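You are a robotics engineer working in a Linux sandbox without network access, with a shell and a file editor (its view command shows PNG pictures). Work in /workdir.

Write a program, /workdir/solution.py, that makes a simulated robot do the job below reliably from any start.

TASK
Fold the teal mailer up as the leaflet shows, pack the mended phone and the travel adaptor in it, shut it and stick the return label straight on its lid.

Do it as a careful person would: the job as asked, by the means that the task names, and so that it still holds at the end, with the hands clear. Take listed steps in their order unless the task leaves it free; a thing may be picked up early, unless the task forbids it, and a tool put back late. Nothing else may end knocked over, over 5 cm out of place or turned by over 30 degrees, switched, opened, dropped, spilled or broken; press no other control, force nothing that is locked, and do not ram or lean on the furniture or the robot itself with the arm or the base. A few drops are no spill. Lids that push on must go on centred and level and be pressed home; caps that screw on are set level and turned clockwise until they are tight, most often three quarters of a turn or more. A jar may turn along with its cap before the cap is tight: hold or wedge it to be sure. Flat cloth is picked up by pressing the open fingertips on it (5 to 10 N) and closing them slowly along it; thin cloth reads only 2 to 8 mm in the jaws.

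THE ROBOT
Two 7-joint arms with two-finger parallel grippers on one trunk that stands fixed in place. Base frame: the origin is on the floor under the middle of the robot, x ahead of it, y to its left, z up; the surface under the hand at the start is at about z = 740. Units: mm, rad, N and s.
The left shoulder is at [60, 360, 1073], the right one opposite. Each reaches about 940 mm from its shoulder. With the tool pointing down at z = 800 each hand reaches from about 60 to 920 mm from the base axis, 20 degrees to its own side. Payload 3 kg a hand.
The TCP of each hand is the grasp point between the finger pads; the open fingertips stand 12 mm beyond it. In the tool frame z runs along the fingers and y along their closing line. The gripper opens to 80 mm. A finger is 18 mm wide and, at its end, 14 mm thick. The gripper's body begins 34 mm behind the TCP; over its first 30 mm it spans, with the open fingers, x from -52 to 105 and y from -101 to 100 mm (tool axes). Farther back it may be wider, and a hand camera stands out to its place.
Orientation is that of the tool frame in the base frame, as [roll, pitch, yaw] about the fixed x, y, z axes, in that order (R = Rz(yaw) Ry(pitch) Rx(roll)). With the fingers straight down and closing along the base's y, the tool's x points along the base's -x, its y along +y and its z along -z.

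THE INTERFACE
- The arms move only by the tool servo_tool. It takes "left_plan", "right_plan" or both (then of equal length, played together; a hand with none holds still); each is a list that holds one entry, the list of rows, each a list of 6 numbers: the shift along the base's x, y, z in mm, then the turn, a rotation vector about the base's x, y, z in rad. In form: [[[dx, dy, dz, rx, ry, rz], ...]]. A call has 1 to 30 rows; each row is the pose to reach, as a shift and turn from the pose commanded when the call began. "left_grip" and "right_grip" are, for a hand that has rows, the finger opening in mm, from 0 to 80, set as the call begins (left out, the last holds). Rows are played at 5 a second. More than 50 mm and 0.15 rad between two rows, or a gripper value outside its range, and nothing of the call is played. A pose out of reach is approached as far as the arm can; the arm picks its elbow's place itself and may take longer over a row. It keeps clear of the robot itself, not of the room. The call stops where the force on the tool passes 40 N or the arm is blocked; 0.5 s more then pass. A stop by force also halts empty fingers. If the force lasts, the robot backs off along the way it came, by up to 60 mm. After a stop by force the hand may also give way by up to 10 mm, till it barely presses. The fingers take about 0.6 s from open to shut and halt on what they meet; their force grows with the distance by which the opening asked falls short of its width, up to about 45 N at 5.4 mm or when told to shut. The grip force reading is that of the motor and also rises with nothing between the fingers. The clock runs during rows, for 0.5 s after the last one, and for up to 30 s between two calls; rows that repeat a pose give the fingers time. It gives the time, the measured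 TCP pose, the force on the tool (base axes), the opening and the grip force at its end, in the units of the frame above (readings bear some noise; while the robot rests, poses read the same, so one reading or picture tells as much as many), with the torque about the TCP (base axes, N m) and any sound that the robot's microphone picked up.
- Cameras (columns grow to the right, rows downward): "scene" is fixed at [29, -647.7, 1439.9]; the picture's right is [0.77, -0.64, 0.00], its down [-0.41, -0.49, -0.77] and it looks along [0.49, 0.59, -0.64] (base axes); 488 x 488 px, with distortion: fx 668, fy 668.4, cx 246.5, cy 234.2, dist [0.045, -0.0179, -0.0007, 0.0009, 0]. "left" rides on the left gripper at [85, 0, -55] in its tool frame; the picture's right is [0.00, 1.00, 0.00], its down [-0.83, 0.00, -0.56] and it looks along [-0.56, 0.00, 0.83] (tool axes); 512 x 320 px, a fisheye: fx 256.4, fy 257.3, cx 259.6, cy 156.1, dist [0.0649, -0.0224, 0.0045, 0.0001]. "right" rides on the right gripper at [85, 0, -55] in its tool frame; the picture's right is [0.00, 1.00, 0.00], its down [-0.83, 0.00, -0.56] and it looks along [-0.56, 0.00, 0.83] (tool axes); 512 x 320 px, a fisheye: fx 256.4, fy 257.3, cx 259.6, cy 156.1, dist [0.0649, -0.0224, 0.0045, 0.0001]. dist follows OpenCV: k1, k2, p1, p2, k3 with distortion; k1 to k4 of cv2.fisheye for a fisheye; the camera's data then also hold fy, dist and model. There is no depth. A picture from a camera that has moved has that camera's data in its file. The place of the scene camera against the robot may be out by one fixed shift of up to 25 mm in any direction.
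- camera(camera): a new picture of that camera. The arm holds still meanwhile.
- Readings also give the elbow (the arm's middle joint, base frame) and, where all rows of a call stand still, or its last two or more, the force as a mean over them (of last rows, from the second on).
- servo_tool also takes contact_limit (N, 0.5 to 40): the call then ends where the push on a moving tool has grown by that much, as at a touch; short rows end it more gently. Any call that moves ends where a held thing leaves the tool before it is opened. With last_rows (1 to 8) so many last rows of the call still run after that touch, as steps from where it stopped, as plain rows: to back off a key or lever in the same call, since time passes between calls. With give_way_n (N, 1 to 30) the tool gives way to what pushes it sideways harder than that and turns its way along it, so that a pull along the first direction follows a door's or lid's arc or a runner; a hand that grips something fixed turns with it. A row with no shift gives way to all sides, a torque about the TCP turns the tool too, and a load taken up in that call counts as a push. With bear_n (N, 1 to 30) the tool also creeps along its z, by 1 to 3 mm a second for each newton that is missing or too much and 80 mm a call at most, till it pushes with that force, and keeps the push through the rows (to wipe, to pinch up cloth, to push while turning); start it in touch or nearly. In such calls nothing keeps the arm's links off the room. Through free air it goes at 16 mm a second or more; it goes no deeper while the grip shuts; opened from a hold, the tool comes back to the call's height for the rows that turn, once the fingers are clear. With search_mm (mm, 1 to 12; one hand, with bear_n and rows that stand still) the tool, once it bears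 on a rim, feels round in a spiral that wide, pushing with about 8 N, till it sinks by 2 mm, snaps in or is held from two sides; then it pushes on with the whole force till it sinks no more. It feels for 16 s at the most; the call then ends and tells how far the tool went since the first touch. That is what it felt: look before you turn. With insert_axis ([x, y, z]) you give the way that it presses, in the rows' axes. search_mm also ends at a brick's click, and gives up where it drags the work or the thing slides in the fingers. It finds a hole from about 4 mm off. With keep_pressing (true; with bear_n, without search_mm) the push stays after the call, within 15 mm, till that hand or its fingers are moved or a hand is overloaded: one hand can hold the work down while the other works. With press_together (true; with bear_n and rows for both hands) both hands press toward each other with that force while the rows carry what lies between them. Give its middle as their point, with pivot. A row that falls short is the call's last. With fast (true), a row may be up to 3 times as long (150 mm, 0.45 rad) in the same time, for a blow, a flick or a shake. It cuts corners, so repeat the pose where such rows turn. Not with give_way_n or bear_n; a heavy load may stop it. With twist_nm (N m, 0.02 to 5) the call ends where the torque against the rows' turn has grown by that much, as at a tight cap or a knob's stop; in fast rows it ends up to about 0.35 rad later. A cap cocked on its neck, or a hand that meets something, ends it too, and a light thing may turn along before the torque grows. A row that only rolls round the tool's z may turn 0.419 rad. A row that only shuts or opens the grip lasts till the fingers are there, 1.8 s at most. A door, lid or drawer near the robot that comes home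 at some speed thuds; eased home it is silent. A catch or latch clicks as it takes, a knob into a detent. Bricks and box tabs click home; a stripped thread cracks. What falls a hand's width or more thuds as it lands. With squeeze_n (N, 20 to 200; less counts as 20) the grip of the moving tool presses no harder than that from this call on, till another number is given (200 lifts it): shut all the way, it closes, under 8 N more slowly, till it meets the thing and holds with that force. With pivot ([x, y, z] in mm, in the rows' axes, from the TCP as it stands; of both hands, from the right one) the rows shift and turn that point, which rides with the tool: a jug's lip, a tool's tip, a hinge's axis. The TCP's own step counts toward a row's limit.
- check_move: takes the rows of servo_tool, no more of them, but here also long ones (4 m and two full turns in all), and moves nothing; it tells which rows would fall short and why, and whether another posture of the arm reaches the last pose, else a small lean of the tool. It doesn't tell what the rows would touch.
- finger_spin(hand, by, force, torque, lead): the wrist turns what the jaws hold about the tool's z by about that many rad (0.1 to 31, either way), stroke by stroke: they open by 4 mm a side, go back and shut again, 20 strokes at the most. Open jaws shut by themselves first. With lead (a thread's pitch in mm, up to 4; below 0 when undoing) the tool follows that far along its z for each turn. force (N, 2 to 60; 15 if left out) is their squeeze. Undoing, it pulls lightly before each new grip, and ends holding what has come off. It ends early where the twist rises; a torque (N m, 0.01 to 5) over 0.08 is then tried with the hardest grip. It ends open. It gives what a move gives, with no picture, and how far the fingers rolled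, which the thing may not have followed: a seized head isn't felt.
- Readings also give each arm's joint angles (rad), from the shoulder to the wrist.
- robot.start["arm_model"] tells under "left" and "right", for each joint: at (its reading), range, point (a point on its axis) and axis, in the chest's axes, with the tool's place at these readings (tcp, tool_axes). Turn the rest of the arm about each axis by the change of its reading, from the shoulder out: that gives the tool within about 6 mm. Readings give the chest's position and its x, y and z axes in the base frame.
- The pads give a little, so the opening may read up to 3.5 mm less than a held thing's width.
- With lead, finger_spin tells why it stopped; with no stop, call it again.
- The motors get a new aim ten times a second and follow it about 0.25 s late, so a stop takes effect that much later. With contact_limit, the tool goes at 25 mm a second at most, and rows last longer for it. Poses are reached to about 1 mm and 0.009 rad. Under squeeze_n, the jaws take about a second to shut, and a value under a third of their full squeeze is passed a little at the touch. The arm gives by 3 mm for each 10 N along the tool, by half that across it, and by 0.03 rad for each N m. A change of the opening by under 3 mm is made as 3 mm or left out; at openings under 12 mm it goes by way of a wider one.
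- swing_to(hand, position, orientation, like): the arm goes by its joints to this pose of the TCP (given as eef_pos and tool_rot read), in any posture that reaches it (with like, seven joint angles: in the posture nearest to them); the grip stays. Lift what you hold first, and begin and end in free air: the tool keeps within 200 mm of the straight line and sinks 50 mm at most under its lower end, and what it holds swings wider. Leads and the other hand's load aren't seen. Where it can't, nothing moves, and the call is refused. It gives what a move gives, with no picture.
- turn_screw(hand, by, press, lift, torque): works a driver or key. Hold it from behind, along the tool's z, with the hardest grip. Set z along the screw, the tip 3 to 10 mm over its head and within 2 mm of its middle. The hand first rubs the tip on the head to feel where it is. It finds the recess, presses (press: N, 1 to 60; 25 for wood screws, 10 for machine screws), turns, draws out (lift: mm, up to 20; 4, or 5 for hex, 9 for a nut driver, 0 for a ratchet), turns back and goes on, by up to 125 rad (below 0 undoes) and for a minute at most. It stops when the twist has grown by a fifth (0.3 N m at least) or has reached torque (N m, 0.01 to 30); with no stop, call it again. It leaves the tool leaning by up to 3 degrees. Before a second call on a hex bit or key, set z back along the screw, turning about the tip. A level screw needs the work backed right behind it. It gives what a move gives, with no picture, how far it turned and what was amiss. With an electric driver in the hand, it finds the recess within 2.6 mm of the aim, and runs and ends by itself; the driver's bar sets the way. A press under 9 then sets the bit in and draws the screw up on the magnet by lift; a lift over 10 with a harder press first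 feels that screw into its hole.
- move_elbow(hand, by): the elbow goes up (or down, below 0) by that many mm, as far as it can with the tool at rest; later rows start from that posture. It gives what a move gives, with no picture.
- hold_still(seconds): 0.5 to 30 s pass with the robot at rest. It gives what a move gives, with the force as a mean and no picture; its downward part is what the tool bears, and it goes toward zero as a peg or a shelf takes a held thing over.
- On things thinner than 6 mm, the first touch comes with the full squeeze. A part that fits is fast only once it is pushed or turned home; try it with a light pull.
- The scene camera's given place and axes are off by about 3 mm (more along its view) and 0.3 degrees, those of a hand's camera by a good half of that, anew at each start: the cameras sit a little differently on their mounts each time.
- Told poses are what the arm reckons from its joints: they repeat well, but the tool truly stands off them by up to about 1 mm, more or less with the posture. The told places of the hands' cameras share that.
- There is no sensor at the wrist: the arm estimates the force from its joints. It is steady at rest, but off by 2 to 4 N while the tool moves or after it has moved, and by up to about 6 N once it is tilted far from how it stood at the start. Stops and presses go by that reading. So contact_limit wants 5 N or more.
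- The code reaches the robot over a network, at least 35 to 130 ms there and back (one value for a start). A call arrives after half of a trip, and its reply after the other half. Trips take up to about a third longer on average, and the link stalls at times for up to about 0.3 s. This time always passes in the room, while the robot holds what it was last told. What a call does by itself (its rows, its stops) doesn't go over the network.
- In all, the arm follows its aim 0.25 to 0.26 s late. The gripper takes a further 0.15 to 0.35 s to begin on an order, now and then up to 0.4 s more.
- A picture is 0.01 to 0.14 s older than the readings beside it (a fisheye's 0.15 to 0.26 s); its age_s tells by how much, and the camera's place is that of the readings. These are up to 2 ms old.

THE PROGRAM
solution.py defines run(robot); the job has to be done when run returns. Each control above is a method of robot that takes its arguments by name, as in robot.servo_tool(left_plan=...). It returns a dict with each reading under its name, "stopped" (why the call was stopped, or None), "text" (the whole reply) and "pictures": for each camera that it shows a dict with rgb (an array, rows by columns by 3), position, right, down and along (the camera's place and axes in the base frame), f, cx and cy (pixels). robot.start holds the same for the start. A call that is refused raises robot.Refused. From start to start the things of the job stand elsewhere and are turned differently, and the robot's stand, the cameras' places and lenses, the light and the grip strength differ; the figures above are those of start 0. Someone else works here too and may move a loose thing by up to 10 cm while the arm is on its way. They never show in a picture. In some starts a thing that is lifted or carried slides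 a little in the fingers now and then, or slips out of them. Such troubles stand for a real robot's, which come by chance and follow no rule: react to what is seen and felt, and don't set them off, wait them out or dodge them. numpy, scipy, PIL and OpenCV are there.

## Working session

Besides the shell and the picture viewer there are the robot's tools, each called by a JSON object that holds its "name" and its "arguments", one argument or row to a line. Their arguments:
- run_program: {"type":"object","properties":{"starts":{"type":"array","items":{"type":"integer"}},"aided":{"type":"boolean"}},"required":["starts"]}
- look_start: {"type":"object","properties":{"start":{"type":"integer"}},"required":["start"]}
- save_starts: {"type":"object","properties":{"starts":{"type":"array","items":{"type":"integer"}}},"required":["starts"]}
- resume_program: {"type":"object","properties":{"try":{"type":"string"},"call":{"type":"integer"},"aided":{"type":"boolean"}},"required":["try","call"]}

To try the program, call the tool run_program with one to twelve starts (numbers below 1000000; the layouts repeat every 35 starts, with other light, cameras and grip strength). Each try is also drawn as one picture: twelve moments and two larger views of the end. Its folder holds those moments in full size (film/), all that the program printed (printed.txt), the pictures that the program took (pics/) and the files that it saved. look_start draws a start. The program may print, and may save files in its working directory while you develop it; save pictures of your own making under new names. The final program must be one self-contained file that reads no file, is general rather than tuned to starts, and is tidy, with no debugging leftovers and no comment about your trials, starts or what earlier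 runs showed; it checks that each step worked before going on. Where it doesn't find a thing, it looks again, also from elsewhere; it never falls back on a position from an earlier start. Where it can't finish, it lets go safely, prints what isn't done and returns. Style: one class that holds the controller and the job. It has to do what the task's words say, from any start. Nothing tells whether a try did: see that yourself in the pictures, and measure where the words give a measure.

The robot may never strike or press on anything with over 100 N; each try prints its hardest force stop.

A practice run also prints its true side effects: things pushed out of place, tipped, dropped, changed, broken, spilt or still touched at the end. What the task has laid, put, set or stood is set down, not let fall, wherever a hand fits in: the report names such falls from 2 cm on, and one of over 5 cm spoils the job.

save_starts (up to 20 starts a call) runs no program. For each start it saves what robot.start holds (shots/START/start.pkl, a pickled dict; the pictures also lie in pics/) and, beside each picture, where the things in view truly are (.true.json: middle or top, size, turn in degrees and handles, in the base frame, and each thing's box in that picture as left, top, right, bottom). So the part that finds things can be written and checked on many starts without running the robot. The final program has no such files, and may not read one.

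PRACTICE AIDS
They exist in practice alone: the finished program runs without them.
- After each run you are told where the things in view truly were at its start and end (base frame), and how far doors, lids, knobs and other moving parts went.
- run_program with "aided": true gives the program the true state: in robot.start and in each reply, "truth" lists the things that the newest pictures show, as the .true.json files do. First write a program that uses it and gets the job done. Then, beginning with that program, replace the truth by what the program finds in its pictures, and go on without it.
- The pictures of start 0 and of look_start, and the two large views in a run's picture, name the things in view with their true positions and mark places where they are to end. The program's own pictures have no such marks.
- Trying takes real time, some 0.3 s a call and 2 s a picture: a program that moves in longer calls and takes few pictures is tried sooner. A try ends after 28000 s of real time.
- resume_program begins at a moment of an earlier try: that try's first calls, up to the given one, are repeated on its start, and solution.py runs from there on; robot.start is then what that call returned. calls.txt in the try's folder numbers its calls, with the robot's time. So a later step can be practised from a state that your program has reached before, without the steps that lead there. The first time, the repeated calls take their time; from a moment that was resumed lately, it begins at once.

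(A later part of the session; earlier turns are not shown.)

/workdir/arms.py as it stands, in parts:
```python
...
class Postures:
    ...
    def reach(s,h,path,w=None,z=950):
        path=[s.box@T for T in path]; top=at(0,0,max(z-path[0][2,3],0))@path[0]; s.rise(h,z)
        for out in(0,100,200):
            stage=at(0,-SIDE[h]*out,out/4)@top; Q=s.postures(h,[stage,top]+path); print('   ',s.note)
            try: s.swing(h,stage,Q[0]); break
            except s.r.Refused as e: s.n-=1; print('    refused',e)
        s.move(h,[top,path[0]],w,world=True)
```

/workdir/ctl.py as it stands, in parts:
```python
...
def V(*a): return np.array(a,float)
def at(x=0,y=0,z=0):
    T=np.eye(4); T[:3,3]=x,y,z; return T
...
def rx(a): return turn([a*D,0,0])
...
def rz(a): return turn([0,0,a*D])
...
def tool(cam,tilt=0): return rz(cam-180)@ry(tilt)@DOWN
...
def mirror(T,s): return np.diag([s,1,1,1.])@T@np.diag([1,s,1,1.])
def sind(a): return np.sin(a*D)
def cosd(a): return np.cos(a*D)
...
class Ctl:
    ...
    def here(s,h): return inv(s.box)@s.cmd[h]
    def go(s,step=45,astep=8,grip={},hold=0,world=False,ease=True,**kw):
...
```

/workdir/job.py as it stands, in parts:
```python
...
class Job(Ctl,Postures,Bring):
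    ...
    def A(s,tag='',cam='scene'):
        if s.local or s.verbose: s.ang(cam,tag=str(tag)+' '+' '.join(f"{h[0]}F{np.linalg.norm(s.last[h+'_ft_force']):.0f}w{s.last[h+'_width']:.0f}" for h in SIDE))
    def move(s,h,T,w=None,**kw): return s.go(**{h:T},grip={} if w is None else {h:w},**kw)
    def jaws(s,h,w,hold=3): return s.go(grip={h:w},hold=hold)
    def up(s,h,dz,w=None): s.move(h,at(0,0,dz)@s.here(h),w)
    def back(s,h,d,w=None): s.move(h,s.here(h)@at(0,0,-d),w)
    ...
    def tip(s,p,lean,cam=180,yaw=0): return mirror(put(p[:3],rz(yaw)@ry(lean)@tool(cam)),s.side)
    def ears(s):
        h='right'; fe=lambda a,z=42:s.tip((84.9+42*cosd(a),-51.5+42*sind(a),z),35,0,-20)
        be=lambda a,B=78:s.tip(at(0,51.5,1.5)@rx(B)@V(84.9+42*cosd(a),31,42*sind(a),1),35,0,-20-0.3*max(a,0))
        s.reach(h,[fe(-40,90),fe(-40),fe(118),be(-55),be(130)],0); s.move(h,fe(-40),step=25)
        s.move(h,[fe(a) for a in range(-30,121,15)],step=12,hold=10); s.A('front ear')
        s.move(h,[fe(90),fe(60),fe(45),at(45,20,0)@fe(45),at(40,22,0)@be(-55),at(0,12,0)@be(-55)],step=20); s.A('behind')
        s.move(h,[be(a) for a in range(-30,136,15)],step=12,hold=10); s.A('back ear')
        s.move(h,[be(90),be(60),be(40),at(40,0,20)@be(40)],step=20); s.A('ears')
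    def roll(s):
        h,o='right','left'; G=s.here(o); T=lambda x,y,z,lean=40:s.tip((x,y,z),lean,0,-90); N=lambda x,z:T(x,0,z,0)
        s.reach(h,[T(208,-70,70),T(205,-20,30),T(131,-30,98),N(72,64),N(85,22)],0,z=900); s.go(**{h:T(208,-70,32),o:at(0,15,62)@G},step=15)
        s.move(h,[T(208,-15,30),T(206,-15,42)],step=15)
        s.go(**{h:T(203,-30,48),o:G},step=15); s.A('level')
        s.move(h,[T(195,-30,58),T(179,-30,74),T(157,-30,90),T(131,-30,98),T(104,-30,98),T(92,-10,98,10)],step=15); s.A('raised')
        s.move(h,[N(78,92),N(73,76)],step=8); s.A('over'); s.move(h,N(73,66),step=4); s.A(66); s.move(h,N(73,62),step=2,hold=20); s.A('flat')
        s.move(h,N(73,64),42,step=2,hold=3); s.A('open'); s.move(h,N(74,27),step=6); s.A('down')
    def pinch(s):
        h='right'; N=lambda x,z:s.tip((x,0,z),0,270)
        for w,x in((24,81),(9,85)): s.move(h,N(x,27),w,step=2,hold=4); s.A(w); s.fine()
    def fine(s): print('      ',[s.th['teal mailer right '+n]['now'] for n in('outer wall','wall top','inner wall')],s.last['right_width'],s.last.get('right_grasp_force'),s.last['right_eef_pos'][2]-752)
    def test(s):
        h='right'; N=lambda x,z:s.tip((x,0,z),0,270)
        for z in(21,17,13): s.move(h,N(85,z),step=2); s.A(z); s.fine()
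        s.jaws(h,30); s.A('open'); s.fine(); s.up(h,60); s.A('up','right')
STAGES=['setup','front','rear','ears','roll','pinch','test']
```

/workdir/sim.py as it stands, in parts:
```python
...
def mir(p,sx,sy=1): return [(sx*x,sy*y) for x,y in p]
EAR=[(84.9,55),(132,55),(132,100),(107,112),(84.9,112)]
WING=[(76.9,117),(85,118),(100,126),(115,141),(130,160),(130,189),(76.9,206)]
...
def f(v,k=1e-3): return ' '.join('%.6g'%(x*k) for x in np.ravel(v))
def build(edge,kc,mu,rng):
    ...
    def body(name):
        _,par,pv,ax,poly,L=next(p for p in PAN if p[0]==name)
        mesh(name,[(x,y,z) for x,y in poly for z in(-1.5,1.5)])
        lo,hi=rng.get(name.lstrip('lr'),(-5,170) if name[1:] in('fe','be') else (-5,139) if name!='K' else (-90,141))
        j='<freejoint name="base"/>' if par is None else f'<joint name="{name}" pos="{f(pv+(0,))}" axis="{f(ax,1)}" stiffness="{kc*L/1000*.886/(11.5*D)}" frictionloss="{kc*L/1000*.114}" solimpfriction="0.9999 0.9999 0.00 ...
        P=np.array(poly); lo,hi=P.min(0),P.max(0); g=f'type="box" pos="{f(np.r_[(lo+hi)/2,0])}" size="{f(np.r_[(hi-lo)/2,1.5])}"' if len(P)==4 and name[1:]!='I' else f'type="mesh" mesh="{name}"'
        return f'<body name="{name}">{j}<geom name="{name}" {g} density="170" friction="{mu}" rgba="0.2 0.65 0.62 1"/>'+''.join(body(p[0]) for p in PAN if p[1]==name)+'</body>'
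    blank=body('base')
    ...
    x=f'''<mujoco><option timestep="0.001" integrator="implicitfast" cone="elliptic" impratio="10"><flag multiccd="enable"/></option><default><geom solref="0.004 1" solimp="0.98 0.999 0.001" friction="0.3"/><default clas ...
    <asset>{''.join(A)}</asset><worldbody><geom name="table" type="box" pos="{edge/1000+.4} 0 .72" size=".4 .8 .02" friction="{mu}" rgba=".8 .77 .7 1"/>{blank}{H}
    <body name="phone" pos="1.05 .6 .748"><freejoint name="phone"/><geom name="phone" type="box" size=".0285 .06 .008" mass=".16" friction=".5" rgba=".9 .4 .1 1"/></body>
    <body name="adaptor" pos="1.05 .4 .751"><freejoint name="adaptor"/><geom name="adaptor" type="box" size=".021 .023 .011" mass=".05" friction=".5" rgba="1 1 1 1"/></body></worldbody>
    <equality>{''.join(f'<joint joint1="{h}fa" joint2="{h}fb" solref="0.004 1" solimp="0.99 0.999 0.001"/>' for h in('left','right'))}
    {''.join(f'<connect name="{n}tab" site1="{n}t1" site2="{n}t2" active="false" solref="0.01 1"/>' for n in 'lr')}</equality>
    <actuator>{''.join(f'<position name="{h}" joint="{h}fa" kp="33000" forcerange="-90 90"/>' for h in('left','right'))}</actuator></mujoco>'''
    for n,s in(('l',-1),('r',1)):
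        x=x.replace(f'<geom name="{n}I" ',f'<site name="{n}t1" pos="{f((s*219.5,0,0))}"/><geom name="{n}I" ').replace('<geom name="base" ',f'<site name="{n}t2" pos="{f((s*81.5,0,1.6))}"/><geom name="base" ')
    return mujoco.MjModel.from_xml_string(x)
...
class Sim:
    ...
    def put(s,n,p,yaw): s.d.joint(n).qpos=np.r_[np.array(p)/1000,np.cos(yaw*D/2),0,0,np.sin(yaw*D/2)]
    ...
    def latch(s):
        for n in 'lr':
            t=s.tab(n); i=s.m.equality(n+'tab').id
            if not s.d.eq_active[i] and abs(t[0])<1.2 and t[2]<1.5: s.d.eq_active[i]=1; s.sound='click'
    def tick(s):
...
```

View /workdir/v/m1.png

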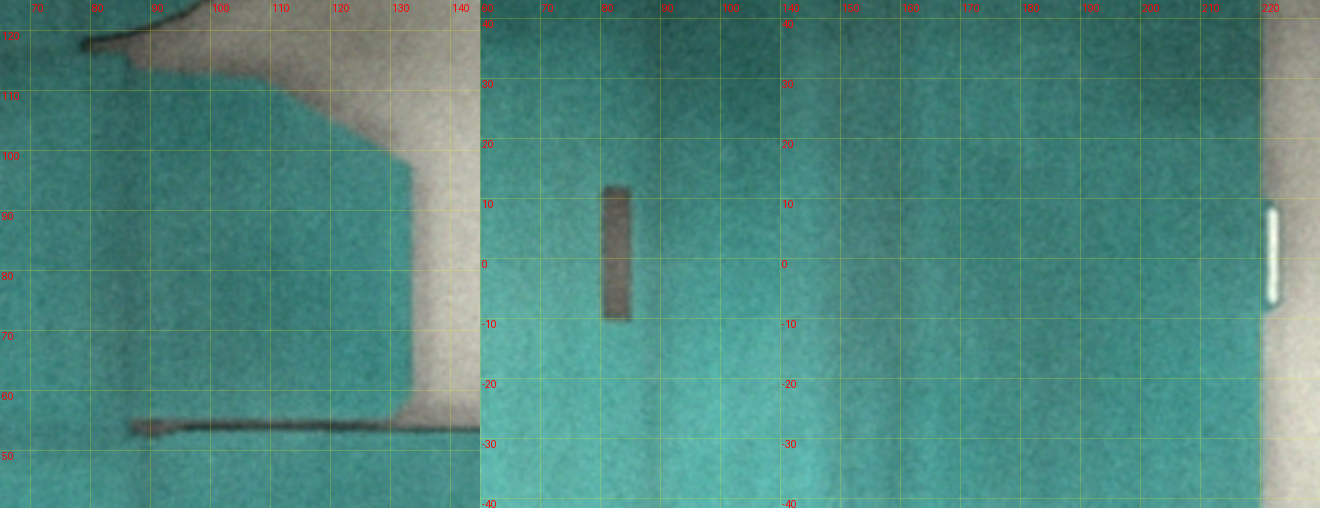

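```bash
cd /workdir && python3 - <<'E'
s=open('sim.py').read()
s=s.replace("EAR=[(84.9,55),(132,55),(132,100),(107,112),(84.9,112)]","EAR=[(84.9,54.7),(129,54.7),(132.4,58),(132.4,97),(106.5,111.3),(84.9,113)]")
s=s.replace("""        return f'<body name="{name}">{j}<geom name="{name}" {g} density="170" friction="{mu}" rgba="0.2 0.65 0.62 1"/>'+""","""        more=''; look=f'density="170" friction="{mu}" rgba="0.2 0.65 0.62 1"'; box=lambda x0,x1,y0,y1:f'type="box" pos="{f(((x0+x1)/2,(y0+y1)/2,0))}" size="{f((abs(x1-x0)/2,abs(y1-y0)/2,1.5))}"'
        if name=='base': g=box(-79.4,79.4,-51.5,51.5); more=''.join(f'<geom name="base{k}{i}" {box(k*a,k*b,c,d)} {look}/>' for k in(-1,1) for i,(a,b,c,d) in enumerate(((79.4,88.3,11,51.5),(79.4,88.3,-51.5,-11),(84.2,88.3,-11,11))))
        if name[1:]=='I': k=1 if name[0]=='r' else -1; more=f'<geom name="{name}tab" type="capsule" size=".0015" fromto="{f((k*221,-7.5,0,k*221,7.5,0))}" {look}/>'
        if name[1:]=='W': j=f'<joint name="{name}" pos="{f(pv+(0,))}" axis="{f(ax,1)}" frictionloss="0.05" solimpfriction="0.9999 0.9999 0.001" solreffriction="0.004 1" damping="0.003" armature="2e-5" range="-5 139"/>'
        return f'<body name="{name}">{j}<geom name="{name}" {g} {look}/>'+more+""")
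s=s.replace("if not s.d.eq_active[i] and abs(t[0])<1.2 and t[2]<1.5:","if not s.d.eq_active[i] and abs(t[0])<1.2 and t[2]<1.0:").replace("f((s*219.5,0,0))","f((s*221,0,0))").replace("f((s*81.5,0,1.6))","f((s*81.5,0,0.1))")
open('sim.py','w').write(s)
s=open('job.py').read()
a=s.index("    def ears(s):")
s=s[:a]+'''    def ears(s):
        h='right'; fe=lambda a,z=42:s.tip((84.9+42*cosd(a),-51.5+42*sind(a),z),35,0,-20)
        be=lambda a,B=68,e=42:s.tip(at(0,51.5,1.5)@rx(B)@V(84.9+e*cosd(a),26,e*sind(a),1),42-0.1*max(a,0),0,-20-0.3*max(a,0))
        s.reach(h,[fe(-40,90),fe(-40),fe(118),be(-30),be(130)],0); s.move(h,fe(-40),step=25)
        s.move(h,[fe(a) for a in range(-25,126,15)],step=12,hold=15); s.A('front ear')
        s.move(h,[fe(90),fe(60),fe(45),at(55,10,0)@fe(45),at(40,0,0)@be(-35,e=46),be(-35,e=46)],step=20); s.A('behind')
        s.move(h,[be(a) for a in range(-15,136,15)],step=12,hold=15); s.A('back ear')
        s.move(h,[be(90),be(60),be(40),at(40,0,20)@be(40)],step=20); s.A('ears')
    def corner(s,w,z,out=0):
        return mirror(at(88.6,-53.6,0)@rz(40)@put((-1.5,w/2-out,z),tool(180)),s.side)
    def roll(s):
        h,o='right','left'; G=s.here(o); T=lambda x,y,z,lean=40,yaw=-90:s.tip((x,y,z),lean,0,yaw); N=lambda x,z,y=-20:T(x,y,z,0,-140); C=s.corner
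        s.reach(h,[T(208,-70,70),T(205,-20,30),T(131,-30,98),N(72,64),C(20,22)],0,z=900); s.go(**{h:T(208,-70,32),o:at(0,15,62)@G},step=15)
        s.move(h,[T(208,-15,30),T(206,-15,42)],step=15)
        s.go(**{h:T(203,-30,48),o:G},step=15); s.A('level')
        s.move(h,[T(195,-30,58),T(179,-30,74),T(157,-30,90),T(131,-30,98),T(104,-30,98),T(92,-20,98,10,-115)],step=15); s.A('raised')
        s.move(h,[N(78,92),N(70,76),N(68,69)],step=8); s.A('over')
        s.move(h,C(76,68,12),76,step=4,hold=3); s.A('open'); s.move(h,C(76,27,12),step=8); s.A('down')
        for w,out in((62,5),(54,2),(46,0)): s.move(h,C(w,27,out),w,step=4,hold=1)
        s.A('cornered')
    def stand(s):
        o='left'; P=lambda x,y,z,lean=45:put((x,y,z),rx(-lean)@tool(90))
        s.jaws(o,30); s.A('let go'); s.back(o,60); s.reach(o,[P(-200,170,110,30),P(70,170,90,30),P(70,110,54),P(70,60,54)],0)
        s.move(o,[P(70,170,90,30),P(70,110,54)]); s.A('behind')
        for y in(80,70,64,60): s.move(o,P(70,y,54),step=6); s.A(y)
    def fine(s): print('      ',np.round([s.th['teal mailer right '+n]['now'] for n in('outer wall','wall top','inner wall')],1),s.last['right_width'],s.last.get('right_grasp_force'),round(s.last['right_eef_pos'][2]-752,1))
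    def test(s):
        h='right'; C=s.corner
        for w in(40,34,28,24,21): s.move(h,C(w,27),w,step=4,hold=2); s.A(w)
        for z in(21,17,13): s.move(h,C(21,z),step=2); s.A(z); s.fine()
        s.jaws(h,30); s.A('open'); s.fine(); s.up(h,60); s.A('up','right')
STAGES=['setup','front','rear','ears','roll','stand','test']
'''
open('job.py','w').write(s)
E
python3 off.py 1 6 2>&1 | cut -c1-250 | tail -36
```

```text
    right margin 0.31 out 227 [-0.89, 1.04, 1.47, 2.45, -1.57, 0.53, 0.45]
[58] front ear lF6w2 rF5w-0 B=77 F=89 lW=3 rfe=144 | base [-1.5 -0.6  2.9] yaw -90.6 tilt 2 | <finb~F:1 >fina~rfe:9 >finb~rfe:4 >palm~rW:0 lF:11 lH:11 rF:11 rH:11 | l:j4 0.52 r:j2 0.43 gap 96PP
[60] behind lF9w2 rF22w-0 B=74 F=89 lW=3 rbe=3 rfe=84 | base [-3.8  0.4  3.3] yaw -89.5 tilt 2 | >cam~rI:8 >cam~table:31 >fina~rbe:4 >fina~rfe:4 >palm~rW:1 lF:11 lH:11 rF:34 rH:17 | l:j4 0.52 r:j2 0.32 gap 115PP
[62] back ear lF4w2 rF3w-0 B=74 F=89 lW=3 rbe=141 rfe=84 | base [-3.   2.6  3.5] yaw -88.8 tilt 2 | >cam~rI:11 >cam~table:19 >fina~rbe:6 >fina~rfe:2 >palm~F:8 lF:15 lH:14 rF:23 rH:15 | l:j4 0.52 r:j2 0.34 gap 28PP
[64] ears lF3w2 rF0w-0 B=71 F=89 lW=3 rbe=82 rfe=73 | base [-2.2  1.6  3.6] yaw -89.5 tilt 2 | >fina~rbe:3 >fina~rfe:1 | l:j4 0.52 r:j2 0.41 gap 55PP
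== roll
    right margin 0.40 out 46 [-0.97, -0.69, 2.03, 2.53, 1.64, -0.04, -0.4]
[71] level lF11w3 rF4w-0 B=73 F=88 lW=3 lO=2 rbe=82 rfe=74 rI=4 rO=18 rT=5 | base [-0.2  5.6 11.2] yaw -88.0 tilt 4 | <finb~F:8 >fina~rI:4 lF:12 | l:j4 0.50 r:j2 0.51 gap 147LP
[73] raised lF6w2 rF5w-0 B=73 F=87 lW=3 rbe=90 rfe=90 rI=8 rO=90 rT=10 | base [-2.7  3.1  6. ] yaw -89.0 tilt 3 | <finb~F:11 >fina~rI:6 lF:11 | l:j4 0.52 r:j6 0.54 gap 33LP
[75] over lF7w2 rF16w-0 B=73 F=88 lW=3 rbe=96 rfe=90 rI=23 rO=90 rT=64 | base [-5.5  4.3  3.5] yaw -88.1 tilt 2 | <finb~F:4 >fina~rI:12 >finb~rI:6 lF:10 lH:9 rF:16 rH:12 | l:j4 0.52 r:j2 0.70 gap 31LC
[77] open lF2w2 rF5w76 B=74 F=89 lW=3 rbe=88 rfe=89 rI=24 rO=86 rT=71 | base [-2.3  0.5  3.7] yaw -90.0 tilt 2 | <finb~F:4 >fina~rI:8 >finb~rI:6 rF:16 | l:j4 0.52 r:j2 0.70 gap 33LC
[79] down lF1w2 rF7w76 B=75 F=89 lW=3 rbe=89 rfe=89 rI=76 rO=88 rT=70 | base [-2.2  0.5  3.7] yaw -90.0 tilt 2 | >fina~rI:8 >pada~rI:7 rF:12 | l:j4 0.52 r:j2 0.66 gap 36PC
[83] cornered lF2w2 rF4w47 B=75 F=88 lW=3 rbe=89 rfe=89 rI=92 rO=88 rT=67 | base [-1.2 -0.3  4. ] yaw -90.9 tilt 3 | >fina~rI:7 >pada~rI:7 >padb~rO:8 | l:j4 0.52 r:j2 0.66 gap 38PC
== stand
[85] let go lF0w30 rF3w47 B=75 F=83 lW=3 rbe=89 rfe=89 rI=91 rO=88 rT=66 | base [0.6 2.3 3.8] yaw -92.4 tilt 3 | <finb~F:8 >fina~rI:4 >finb~F:6 >pada~rI:4 >padb~rO:4 | l:j4 0.52 r:j2 0.66 gap 39PC
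    left margin -0.01 out 180 [0.46, 0.87, -0.67, 1.19, 0.42, 1.76, -3.33]
[91] behind lF0w-0 rF2w46 B=76 F=80 lW=3 rbe=89 rfe=89 rI=90 rO=88 rT=66 | base [3.  7.5 3.7] yaw -93.3 tilt 2 | >fina~rI:2 >finb~F:5 >pada~rI:4 | l:j7 0.31 r:j2 0.66 gap -5BL
[93] 80 lF1w-0 rF2w46 B=76 F=80 lW=3 rbe=89 rfe=89 rI=90 rO=88 rT=66 | base [3.2 7.9 3.6] yaw -93.4 tilt 2 | <finb~B:2 >fina~rI:1 >finb~F:5 >pada~rI:3 | l:j2 0.40 r:j2 0.66 gap -14BL
[95] 70 lF3w-0 rF4w46 B=85 F=80 lW=3 rbe=89 rfe=89 rI=89 rO=88 rT=66 | base [3.4 7.2 3.5] yaw -93.3 tilt 2 | <finb~B:8 >fina~rI:1 >finb~F:7 >pada~rI:4 lF:9 lH:9 | l:j2 0.61 r:j2 0.66 gap -15BL
[97] 64 lF3w-0 rF4w46 B=90 F=80 lW=3 rbe=89 rfe=89 rI=89 rO=88 rT=66 | base [3.4 7.3 3.4] yaw -93.4 tilt 2 | <finb~B:3 >fina~rI:1 >finb~F:6 >pada~rI:3 | l:j2 0.66 r:j2 0.66 gap -15BL
[99] 60 lF8w-0 rF7w47 B=91 F=80 lW=3 rbe=89 rfe=89 rI=89 rO=88 rT=66 | base [3.5 6.3 3.1] yaw -93.6 tilt 2 | <finb~B:8 >fina~rI:1 >finb~F:7 >pada~rI:3 lF:9 lH:9 | l:j2 0.68 r:j2 0.66 gap -16BL
== test
[101] 40 lF4w-0 rF4w41 B=91 F=83 lW=3 rbe=89 rfe=89 rI=91 rO=88 rT=68 | base [3.6 5.8 3. ] yaw -94.1 tilt 2 | <finb~B:7 >fina~rI:2 >finb~F:10 >pada~rI:5 | l:j2 0.68 r:j2 0.66 gap -14BL
[103] 34 lF3w-0 rF3w35 B=91 F=84 lW=3 rbe=89 rfe=89 rI=95 rO=89 rT=69 | base [3.8 5.6 2.9] yaw -94.2 tilt 2 | <finb~B:5 >fina~rI:2 >finb~F:7 >pada~rI:6 >padb~rO:4 | l:j2 0.68 r:j2 0.67 gap -11BL
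[105] 28 lF3w-0 rF3w29 B=91 F=84 lW=3 rbe=89 rfe=89 rI=98 rO=89 rT=71 | base [4.  5.8 2.9] yaw -94.2 tilt 1 | <finb~B:5 >fina~rI:1 >finb~F:8 >pada~rI:6 >padb~rO:4 | l:j2 0.68 r:j2 0.67 gap -9BL
[107] 24 lF3w-0 rF3w25 B=91 F=84 lW=3 rbe=89 rfe=89 rI=100 rO=89 rT=72 | base [4.3 5.9 2.9] yaw -94.3 tilt 1 | <finb~B:4 >fina~rI:3 >finb~F:7 >pada~rI:8 >padb~rO:6 | l:j2 0.68 r:j2 0.68 gap -8BL
[109] 21 lF3w-0 rF3w22 B=91 F=84 lW=3 rbe=89 rfe=89 rI=103 rO=89 rT=71 | base [5.1 5.9 2.9] yaw -94.3 tilt 1 | <finb~B:3 >fina~rI:6 >finb~F:11 >pada~rI:13 >padb~rO:14 | l:j2 0.68 r:j2 0.68 gap -7BL
[111] 21 lF2w-0 rF10w22 B=91 F=84 lW=3 rbe=89 rfe=89 rI=103 rO=89 rT=71 | base [5.2 6.5 1.5] yaw -94.1 tilt 0 | <finb~B:2 >fina~rI:6 >finb~F:13 >pada~rI:9 >padb~rO:5 rF:12 | l:j2 0.68 r:j2 0.67 gap -6BL
       [ 89.3  71.4 103. ] 22.2 None 23.9
[113] 17 lF2w-0 rF17w22 B=91 F=84 lW=3 rbe=89 rfe=89 rI=103 rO=89 rT=71 | base [5.2 6.5 1.5] yaw -94.1 tilt 0 | <finb~B:2 >fina~rI:4 >finb~F:11 >pada~rI:7 >palm~rT:14 rF:18 | l:j2 0.68 r:j2 0.66 gap -1BL
       [ 89.4  71.4 103.1] 22.0 None 21.9
[115] 13 lF2w-0 rF29w22 B=91 F=84 lW=3 rbe=89 rfe=89 rI=103 rO=89 rT=72 | base [5.2 6.5 1.5] yaw -94.1 tilt 0 | <finb~B:2 >fina~rI:3 >finb~F:10 >pada~rI:7 >palm~rT:28 rF:29 | l:j2 0.68 r:j2 0.66 gap 1BL
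       [ 89.4  71.6 102.9] 22.0 None 21.7
[117] open lF1w-0 rF28w30 B=91 F=81 lW=3 rbe=89 rfe=89 rI=101 rO=89 rT=73 | base [5.1 6.4 1.5] yaw -94.0 tilt 0 | <finb~B:2 >finb~F:6 >palm~rT:30 rF:29 | l:j2 0.68 r:j2 0.66 gap 3BL
       [ 89.3  72.5 100.7] 30.0 None 21.6
[119] up lF4w-0 rF4w31 B=91 F=79 lW=3 rbe=89 rfe=89 rI=96 rO=89 rT=66 | base [10.1 -9.9 28.6] yaw -92.7 tilt 22 | <finb~B:5 >fina~rI:1 >finb~F:4 >pada~rI:5 >padb~rO:8 >palm~rT:24 rF:24 | l:j2 0.68 r:j2 0.68 gap -33BL
```

```bash
cd /workdir && ls && cat ctl.py && cat job.py
```

```text
arms.py
bring.py
ctl.py
dev.py
devlib.py
e1.py
e2.py
e3.py
e4.py
e5.py
fitc.py
g1.py
jl.py
job.py
job_keep.py
job_tent.py
kin.py
lib0.py
loc.py
mk.py
mom.py
mont.py
off.py
pics
runs
shots
sim.py
solution.py
start0
t1.py
t2.py
t3.py
t4.py
t5.py
truth.py
v
vis.py
import numpy as np, cv2, time
from scipy.spatial.transform import Rotation as Rot
np.set_printoptions(precision=1,suppress=True,linewidth=200)
D=np.pi/180
def V(*a): return np.array(a,float)
def at(x=0,y=0,z=0):
    T=np.eye(4); T[:3,3]=x,y,z; return T
def turn(v):
    T=np.eye(4); T[:3,:3]=Rot.from_rotvec(v).as_matrix(); return T
def rx(a): return turn([a*D,0,0])
def ry(a): return turn([0,a*D,0])
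def rz(a): return turn([0,0,a*D])
inv=np.linalg.inv
DOWN=np.diag([-1.,1,-1,1])
def tool(cam,tilt=0): return rz(cam-180)@ry(tilt)@DOWN
def put(p,R,off=(0,0,12)): return at(*p)@R@at(*-V(*off))
def mirror(T,s): return np.diag([s,1,1,1.])@T@np.diag([1,s,1,1.])
def sind(a): return np.sin(a*D)
def cosd(a): return np.cos(a*D)
SH={'teal mailer ':'','front wall':'F','back wall':'B','left ':'l','right ':'r','front ear':'fe','back ear':'be','outer wall':'O','wall top':'T','inner wall':'I','lid wing':'W','tuck flap':'K','lid':'L'}
LOG=[]
class Halt(Exception): pass
class Ctl:
    def __init__(s,robot):
        s.r=robot; s.last=robot.start; s.n=0; s.cmd={h:s.pose(h) for h in('left','right')}; s.box=at(0,0,740); s.th={}; s.local=type(robot).__name__=='Sim'
        s.model=robot.start.get('arm_model'); s.chest=at(*robot.start['chest position']); s.chest[:3,:3]=np.array(robot.start['chest axes']).T
        for t in robot.start.get('truth') or []: s.th[t['name']]=t
    def pose(s,h):
        T=at(*s.last[h+'_eef_pos']); T[:3,:3]=Rot.from_euler('xyz',s.last[h+'_tool_rot']).as_matrix(); return T
    def frame(s):
        m=s.th['teal mailer']; s.box=at(m['centre'][0],m['centre'][1],740)@rz(m['yaw'])
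    def here(s,h): return inv(s.box)@s.cmd[h]
    def go(s,step=45,astep=8,grip={},hold=0,world=False,ease=True,**kw):
        T={h:kw.pop(h) for h in('left','right') if h in kw}
        T={h:[q if world else s.box@q for q in ([w] if isinstance(w,np.ndarray) else w)] for h,w in T.items()}
        for h in grip: T.setdefault(h,[s.cmd[h]])
        K=max(len(w) for w in T.values()); T={h:[s.cmd[h]]+w+[w[-1]]*(K-len(w)) for h,w in T.items()}
        d={h:[(b[:3,3]-a[:3,3],Rot.from_matrix(b[:3,:3]@a[:3,:3].T).as_rotvec()) for a,b in zip(w,w[1:])] for h,w in T.items()}
        cost=np.max([[max(np.linalg.norm(p)/step,np.linalg.norm(v)/D/astep,1e-6) for p,v in w] for w in d.values()],0); cum=np.r_[0,np.cumsum(cost)]
        tail=[0.12,0.3,0.6] if ease and np.linalg.norm([w[-1][0] for w in d.values()],axis=1).max()/cost[-1]>12 else []
        left=np.r_[0,np.cumsum(tail)]; left=left[left<cum[-1]]; n=int(np.ceil(cum[-1]-left[-1]-1e-6)) or 1
        us=np.r_[np.linspace(0,cum[-1]-left[-1],n+1)[1:-1],cum[-1]-left[::-1]]; rows={h:[] for h in T}
        for u in us:
            k=min(np.searchsorted(cum,u,'right')-1,K-1); t=(u-cum[k])/cost[k]
            for h in T:
                Q=turn(d[h][k][1]*t)@T[h][k]; Q[:3,3]=T[h][k][:3,3]+d[h][k][0]*t; rows[h].append(Q)
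        for h in T: rows[h]+=[rows[h][-1]]*hold
        N=len(us)+hold; i=0
        while i<N:
            m=min(N-i,20 if N-i>30 else 30); a={}
            rel=lambda h,Q:np.r_[Q[:3,3]-s.cmd[h][:3,3],Rot.from_matrix(Q[:3,:3]@s.cmd[h][:3,:3].T).as_rotvec()]
            while m>1 and max(np.linalg.norm(rel(h,Q)[3:]) for h in T for Q in rows[h][i:i+m])>2.9: m-=1
            for h in T:
                a[h+'_plan']=[[rel(h,Q).tolist() for Q in rows[h][i:i+m]]]
                if h in grip: a[h+'_grip']=grip[h]
            s.last=s.r.servo_tool(**a,**kw); s.n+=1; i+=m
            LOG.append((s.n,{h:rows[h][i-m:i] for h in T},{k:v for k,v in s.last.items() if k not in('pictures','truth','text')}))
            short='out of reach' in s.last['text']
            for h in T: s.cmd[h]=s.pose(h) if s.last['stopped'] or short or 'bear_n' in kw else rows[h][i-1]
            ex=[l[:300] for l in s.last['text'].split('\n') if l and not l.startswith(('left_','right_','chest','clock','left joints allow','right joints allow','stops so'))]
            if ex: print('   #',s.n,ex)
            if short or s.last['stopped']:
                if short or 'contact_limit' not in kw: raise Halt(s.last['stopped'])
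                break
        return s.last
    def swing(s,h,T,like):
        s.n+=1; s.last=s.r.swing_to(hand=h,position=T[:3,3].tolist(),orientation=Rot.from_matrix(T[:3,:3]).as_euler('xyz').tolist(),like=list(like)); s.cmd[h]=s.pose(h)
        LOG.append((s.n,{h:[]},{k:v for k,v in s.last.items() if k not in('pictures','truth','text')}))
        if s.last['stopped']: raise Halt(s.last['stopped'])
    def st(s,*hs,tag=''):
        R=s.box[:3,:3].T
        print(f'[{s.n}]',tag,*[x for h in hs for x in (h[0],'p',(inv(s.box)@s.pose(h))[:3,3],'e',R@(s.pose(h)-s.cmd[h])[:3,3],'F',R@s.last[h+'_ft_force'],'w',s.last[h+'_width'])])
    def ang(s,*cams,tag=''):
        seen={}
        for c in cams or ['scene']:
            s.n+=1
            for t in s.r.camera(camera=c).get('truth') or []: seen[t['name']]=t
        s.th.update(seen); o=[]
        for n,t in sorted(seen.items()):
            if 'now' in t and abs(t['now'])>1.5:
                for a,b in SH.items(): n=n.replace(a,b)
                o.append(f"{n}={t['now']:.0f}")
        m=seen.get('teal mailer')
        if m: o+=['| base',str((inv(s.box)@np.r_[m['centre'],1])[:3]),f"yaw {m['yaw']:.1f} tilt {m['tilt']:.0f}"]
        if s.local: o+=['|',s.r.contacts()]; s.r.snap(tag)
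        print(f'[{s.n}]',tag,' '.join(o))
FRONT=at(0,-51.5,1.5)@rz(180)
def panel(C,x,a,r,cam,lean=0): return C@rx(a)@at(x,r,0)@rx(-90)@ry(lean)@tool(cam)
def tipped(b): return at(0,51.5,1.5)@rx(-b)@at(0,-51.5,-1.5)
SWING=[(10,84,2),(20,78,2),(32,68,3),(45,57,3),(58,46,4),(70,36,4),(82,26,4),(95,15,4),(108,5,4)]
PRESS=[(118,1,14),(128,0,22),(139,0,29)]
class Job(Ctl,Postures,Bring):
    edge=380; wy=100; verbose=False
    def A(s,tag='',cam='scene'):
        if s.local or s.verbose: s.ang(cam,tag=str(tag)+' '+' '.join(f"{h[0]}F{np.linalg.norm(s.last[h+'_ft_force']):.0f}w{s.last[h+'_width']:.0f}" for h in SIDE))
    def move(s,h,T,w=None,**kw): return s.go(**{h:T},grip={} if w is None else {h:w},**kw)
    def jaws(s,h,w,hold=3): return s.go(grip={h:w},hold=hold)
    def up(s,h,dz,w=None): s.move(h,at(0,0,dz)@s.here(h),w)
    def back(s,h,d,w=None): s.move(h,s.here(h)@at(0,0,-d),w)
    def home(s,h): s.reach(h,[inv(s.box)@at(540,-SIDE[h]*300+s.wy/2,980)@tool(180)])
    def sense(s,cam='scene'): s.ang(cam,tag='sense'); s.frame()
    def setup(s):
        s.edge,s.wy=397,68; s.frame(); P=lambda n:at(*s.th[n]['centre'][:2],740)@rz(s.th[n]['yaw'])
        s.things={'feeder':(P('return label')@at(0,39,0),V(60,72),True),'phone':(P('mended phone'),V(29,60),False),'adaptor':(P('travel adaptor'),V(21,23),False)}
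        for k in range(4):
            if np.abs(s.box-at(s.edge+79,s.wy,740)@rz(-90)).max()>0.05: s.slide(*s.stroke()); s.A('slid')
        s.home('right')
    def pin(s,h,x,y,R,off=(-9,0,12),force=16,near=False):
        P=lambda z:put((x,y,z),R,off)
        if near: s.move(h,[at(0,0,14)@s.here(h),P(9)],step=30)
        else: s.reach(h,[P(9)],0)
        free=s.last[h+'_ft_force'][2]; s.move(h,P(-1.5),step=3); s.move(h,P(-1.5-np.clip((force-s.last[h+'_ft_force'][2]+free)/3,0,5)),step=1.5); s.A('pinned')
    def front(s):
        h='right'; s.pin('left',-70,10,tool(0,30)); G=lambda a:panel(FRONT,-50,a,52.5,180); R=G(45).copy(); R[:3,3]=0
        under=lambda u,z:put((FRONT@V(-50,62.5+u,z,1))[:3],R,(0,22,-10))
        s.reach(h,[under(45,60),under(45,-7),G(45),G(115)],44); s.move(h,[under(45,-7),under(2,-7)],step=20)
        s.move(h,G(45),step=10); s.jaws(h,0); s.A('shut'); s.home('left')
        s.move(h,[G(a) for a in range(49,125,5)],astep=6); s.A("bent"); s.move(h,[G(a) for a in range(120,79,-10)])
        d=at(0,50,0); s.move(h,d@G(80)); s.box=s.box@d
        s.move(h,[G(73),G(66)]); s.jaws(h,30); s.back(h,60); s.A('free'); s.home(h)
    def wall(s,side,a,x=62,lean=15): return mirror(panel(FRONT,x,a,46,0,lean),-side)
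    def hold_front(s,h,G,then=[]):
        out=at(0,-14,0)
        s.reach(h,[at(0,0,50)@out@G,G]+then,66); s.move(h,[at(0,0,-4)@out@G],step=20); s.A('round')
        s.move(h,[at(0,0,-2)@out@G,at(0,0,-1)@G],0,step=5,hold=2); s.A('held')
    def drop_front(s,h):
        G=s.here(h); s.jaws(h,22,1); s.move(h,[at(0,-26,0)@G],step=8); s.jaws(h,50,1); s.move(h,at(0,-26,50)@G); s.sense()
    def place(s,x): return inv(s.box)@at(x,s.wy,740)@rz(-90)
    def rear(s):
        h='left'; G=lambda b,a,y=0,z=-2:at(0,y,z)@tipped(b)@s.wall(-1,a); P=s.place(max(s.edge-30,430))
        s.hold_front(h,s.wall(-1,88),[P@G(*w) for w in SWING+PRESS[:2]]); s.move(h,P@G(0,84,0,0),step=25); s.box=s.box@P; s.A('carried')
        s.pin('right',45,195,rx(-12)@tool(0,-20),(9,0,12),20)
        s.move(h,[G(*w) for w in SWING],step=12,astep=6); s.A('swung')
        s.up('right',20); T=s.here('right'); s.move('right',[at(60,30,10)@T,at(140,30,100)@T]); s.home('right'); s.A('alone')
        s.move(h,[G(*w) for w in PRESS],step=12,astep=6); s.A('pressed')
        s.wait(9); s.box=s.box@at(0,25,0); s.move(h,[G(130,4),G(115,12),G(100,20),G(85,29,0,2),G(72,36,0,5)],step=20); s.A('eased')
        s.wy=130; P=s.place(max(s.edge+100,520)); s.move(h,[P@G(b,90-0.75*b,0,5) for b in range(72,-1,-12)]+[P@G(0,92,0,-1)],step=25); s.box=s.box@P; s.A('down')
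    side=1
    def wait(s,t): s.n+=1; s.last=s.r.hold_still(seconds=t)
    def tip(s,p,lean,cam=180,yaw=0): return mirror(put(p[:3],rz(yaw)@ry(lean)@tool(cam)),s.side)
    def ears(s):
        h='right'; fe=lambda a,z=42:s.tip((84.9+42*cosd(a),-51.5+42*sind(a),z),35,0,-20)
        be=lambda a,B=68,e=42:s.tip(at(0,51.5,1.5)@rx(B)@V(84.9+e*cosd(a),26,e*sind(a),1),42-0.1*max(a,0),0,-20-0.3*max(a,0))
        s.reach(h,[fe(-40,90),fe(-40),fe(118),be(-30),be(130)],0); s.move(h,fe(-40),step=25)
        s.move(h,[fe(a) for a in range(-25,126,15)],step=12,hold=15); s.A('front ear')
        s.move(h,[fe(90),fe(60),fe(45),at(55,10,0)@fe(45),at(40,0,0)@be(-35,e=46),be(-35,e=46)],step=20); s.A('behind')
        s.move(h,[be(a) for a in range(-15,136,15)],step=12,hold=15); s.A('back ear')
        s.move(h,[be(90),be(60),be(40),at(40,0,20)@be(40)],step=20); s.A('ears')
    def corner(s,w,z,out=0):
        return mirror(at(88.6,-53.6,0)@rz(40)@put((-1.5,w/2-out,z),tool(180)),s.side)
    def roll(s):
        h,o='right','left'; G=s.here(o); T=lambda x,y,z,lean=40,yaw=-90:s.tip((x,y,z),lean,0,yaw); N=lambda x,z,y=-20:T(x,y,z,0,-140); C=s.corner
        s.reach(h,[T(208,-70,70),T(205,-20,30),T(131,-30,98),N(72,64),C(20,22)],0,z=900); s.go(**{h:T(208,-70,32),o:at(0,15,62)@G},step=15)
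        s.move(h,[T(208,-15,30),T(206,-15,42)],step=15)
        s.go(**{h:T(203,-30,48),o:G},step=15); s.A('level')
        s.move(h,[T(195,-30,58),T(179,-30,74),T(157,-30,90),T(131,-30,98),T(104,-30,98),T(92,-20,98,10,-115)],step=15); s.A('raised')
        s.move(h,[N(78,92),N(70,76),N(68,69)],step=8); s.A('over')
        s.move(h,C(76,68,12),76,step=4,hold=3); s.A('open'); s.move(h,C(76,27,12),step=8); s.A('down')
        for w,out in((62,5),(54,2),(46,0)): s.move(h,C(w,27,out),w,step=4,hold=1)
        s.A('cornered')
    def stand(s):
        o='left'; P=lambda x,y,z,lean=45:put((x,y,z),rx(-lean)@tool(90))
        s.jaws(o,30); s.A('let go'); s.back(o,60); s.reach(o,[P(-200,170,110,30),P(70,170,90,30),P(70,110,54),P(70,60,54)],0)
        s.move(o,[P(70,170,90,30),P(70,110,54)]); s.A('behind')
        for y in(80,70,64,60): s.move(o,P(70,y,54),step=6); s.A(y)
    def fine(s): print('      ',np.round([s.th['teal mailer right '+n]['now'] for n in('outer wall','wall top','inner wall')],1),s.last['right_width'],s.last.get('right_grasp_force'),round(s.last['right_eef_pos'][2]-752,1))
    def test(s):
        h='right'; C=s.corner
        for w in(40,34,28,24,21): s.move(h,C(w,27),w,step=4,hold=2); s.A(w)
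        for z in(21,17,13): s.move(h,C(21,z),step=2); s.A(z); s.fine()
        s.jaws(h,30); s.A('open'); s.fine(); s.up(h,60); s.A('up','right')
STAGES=['setup','front','rear','ears','roll','stand','test']
```

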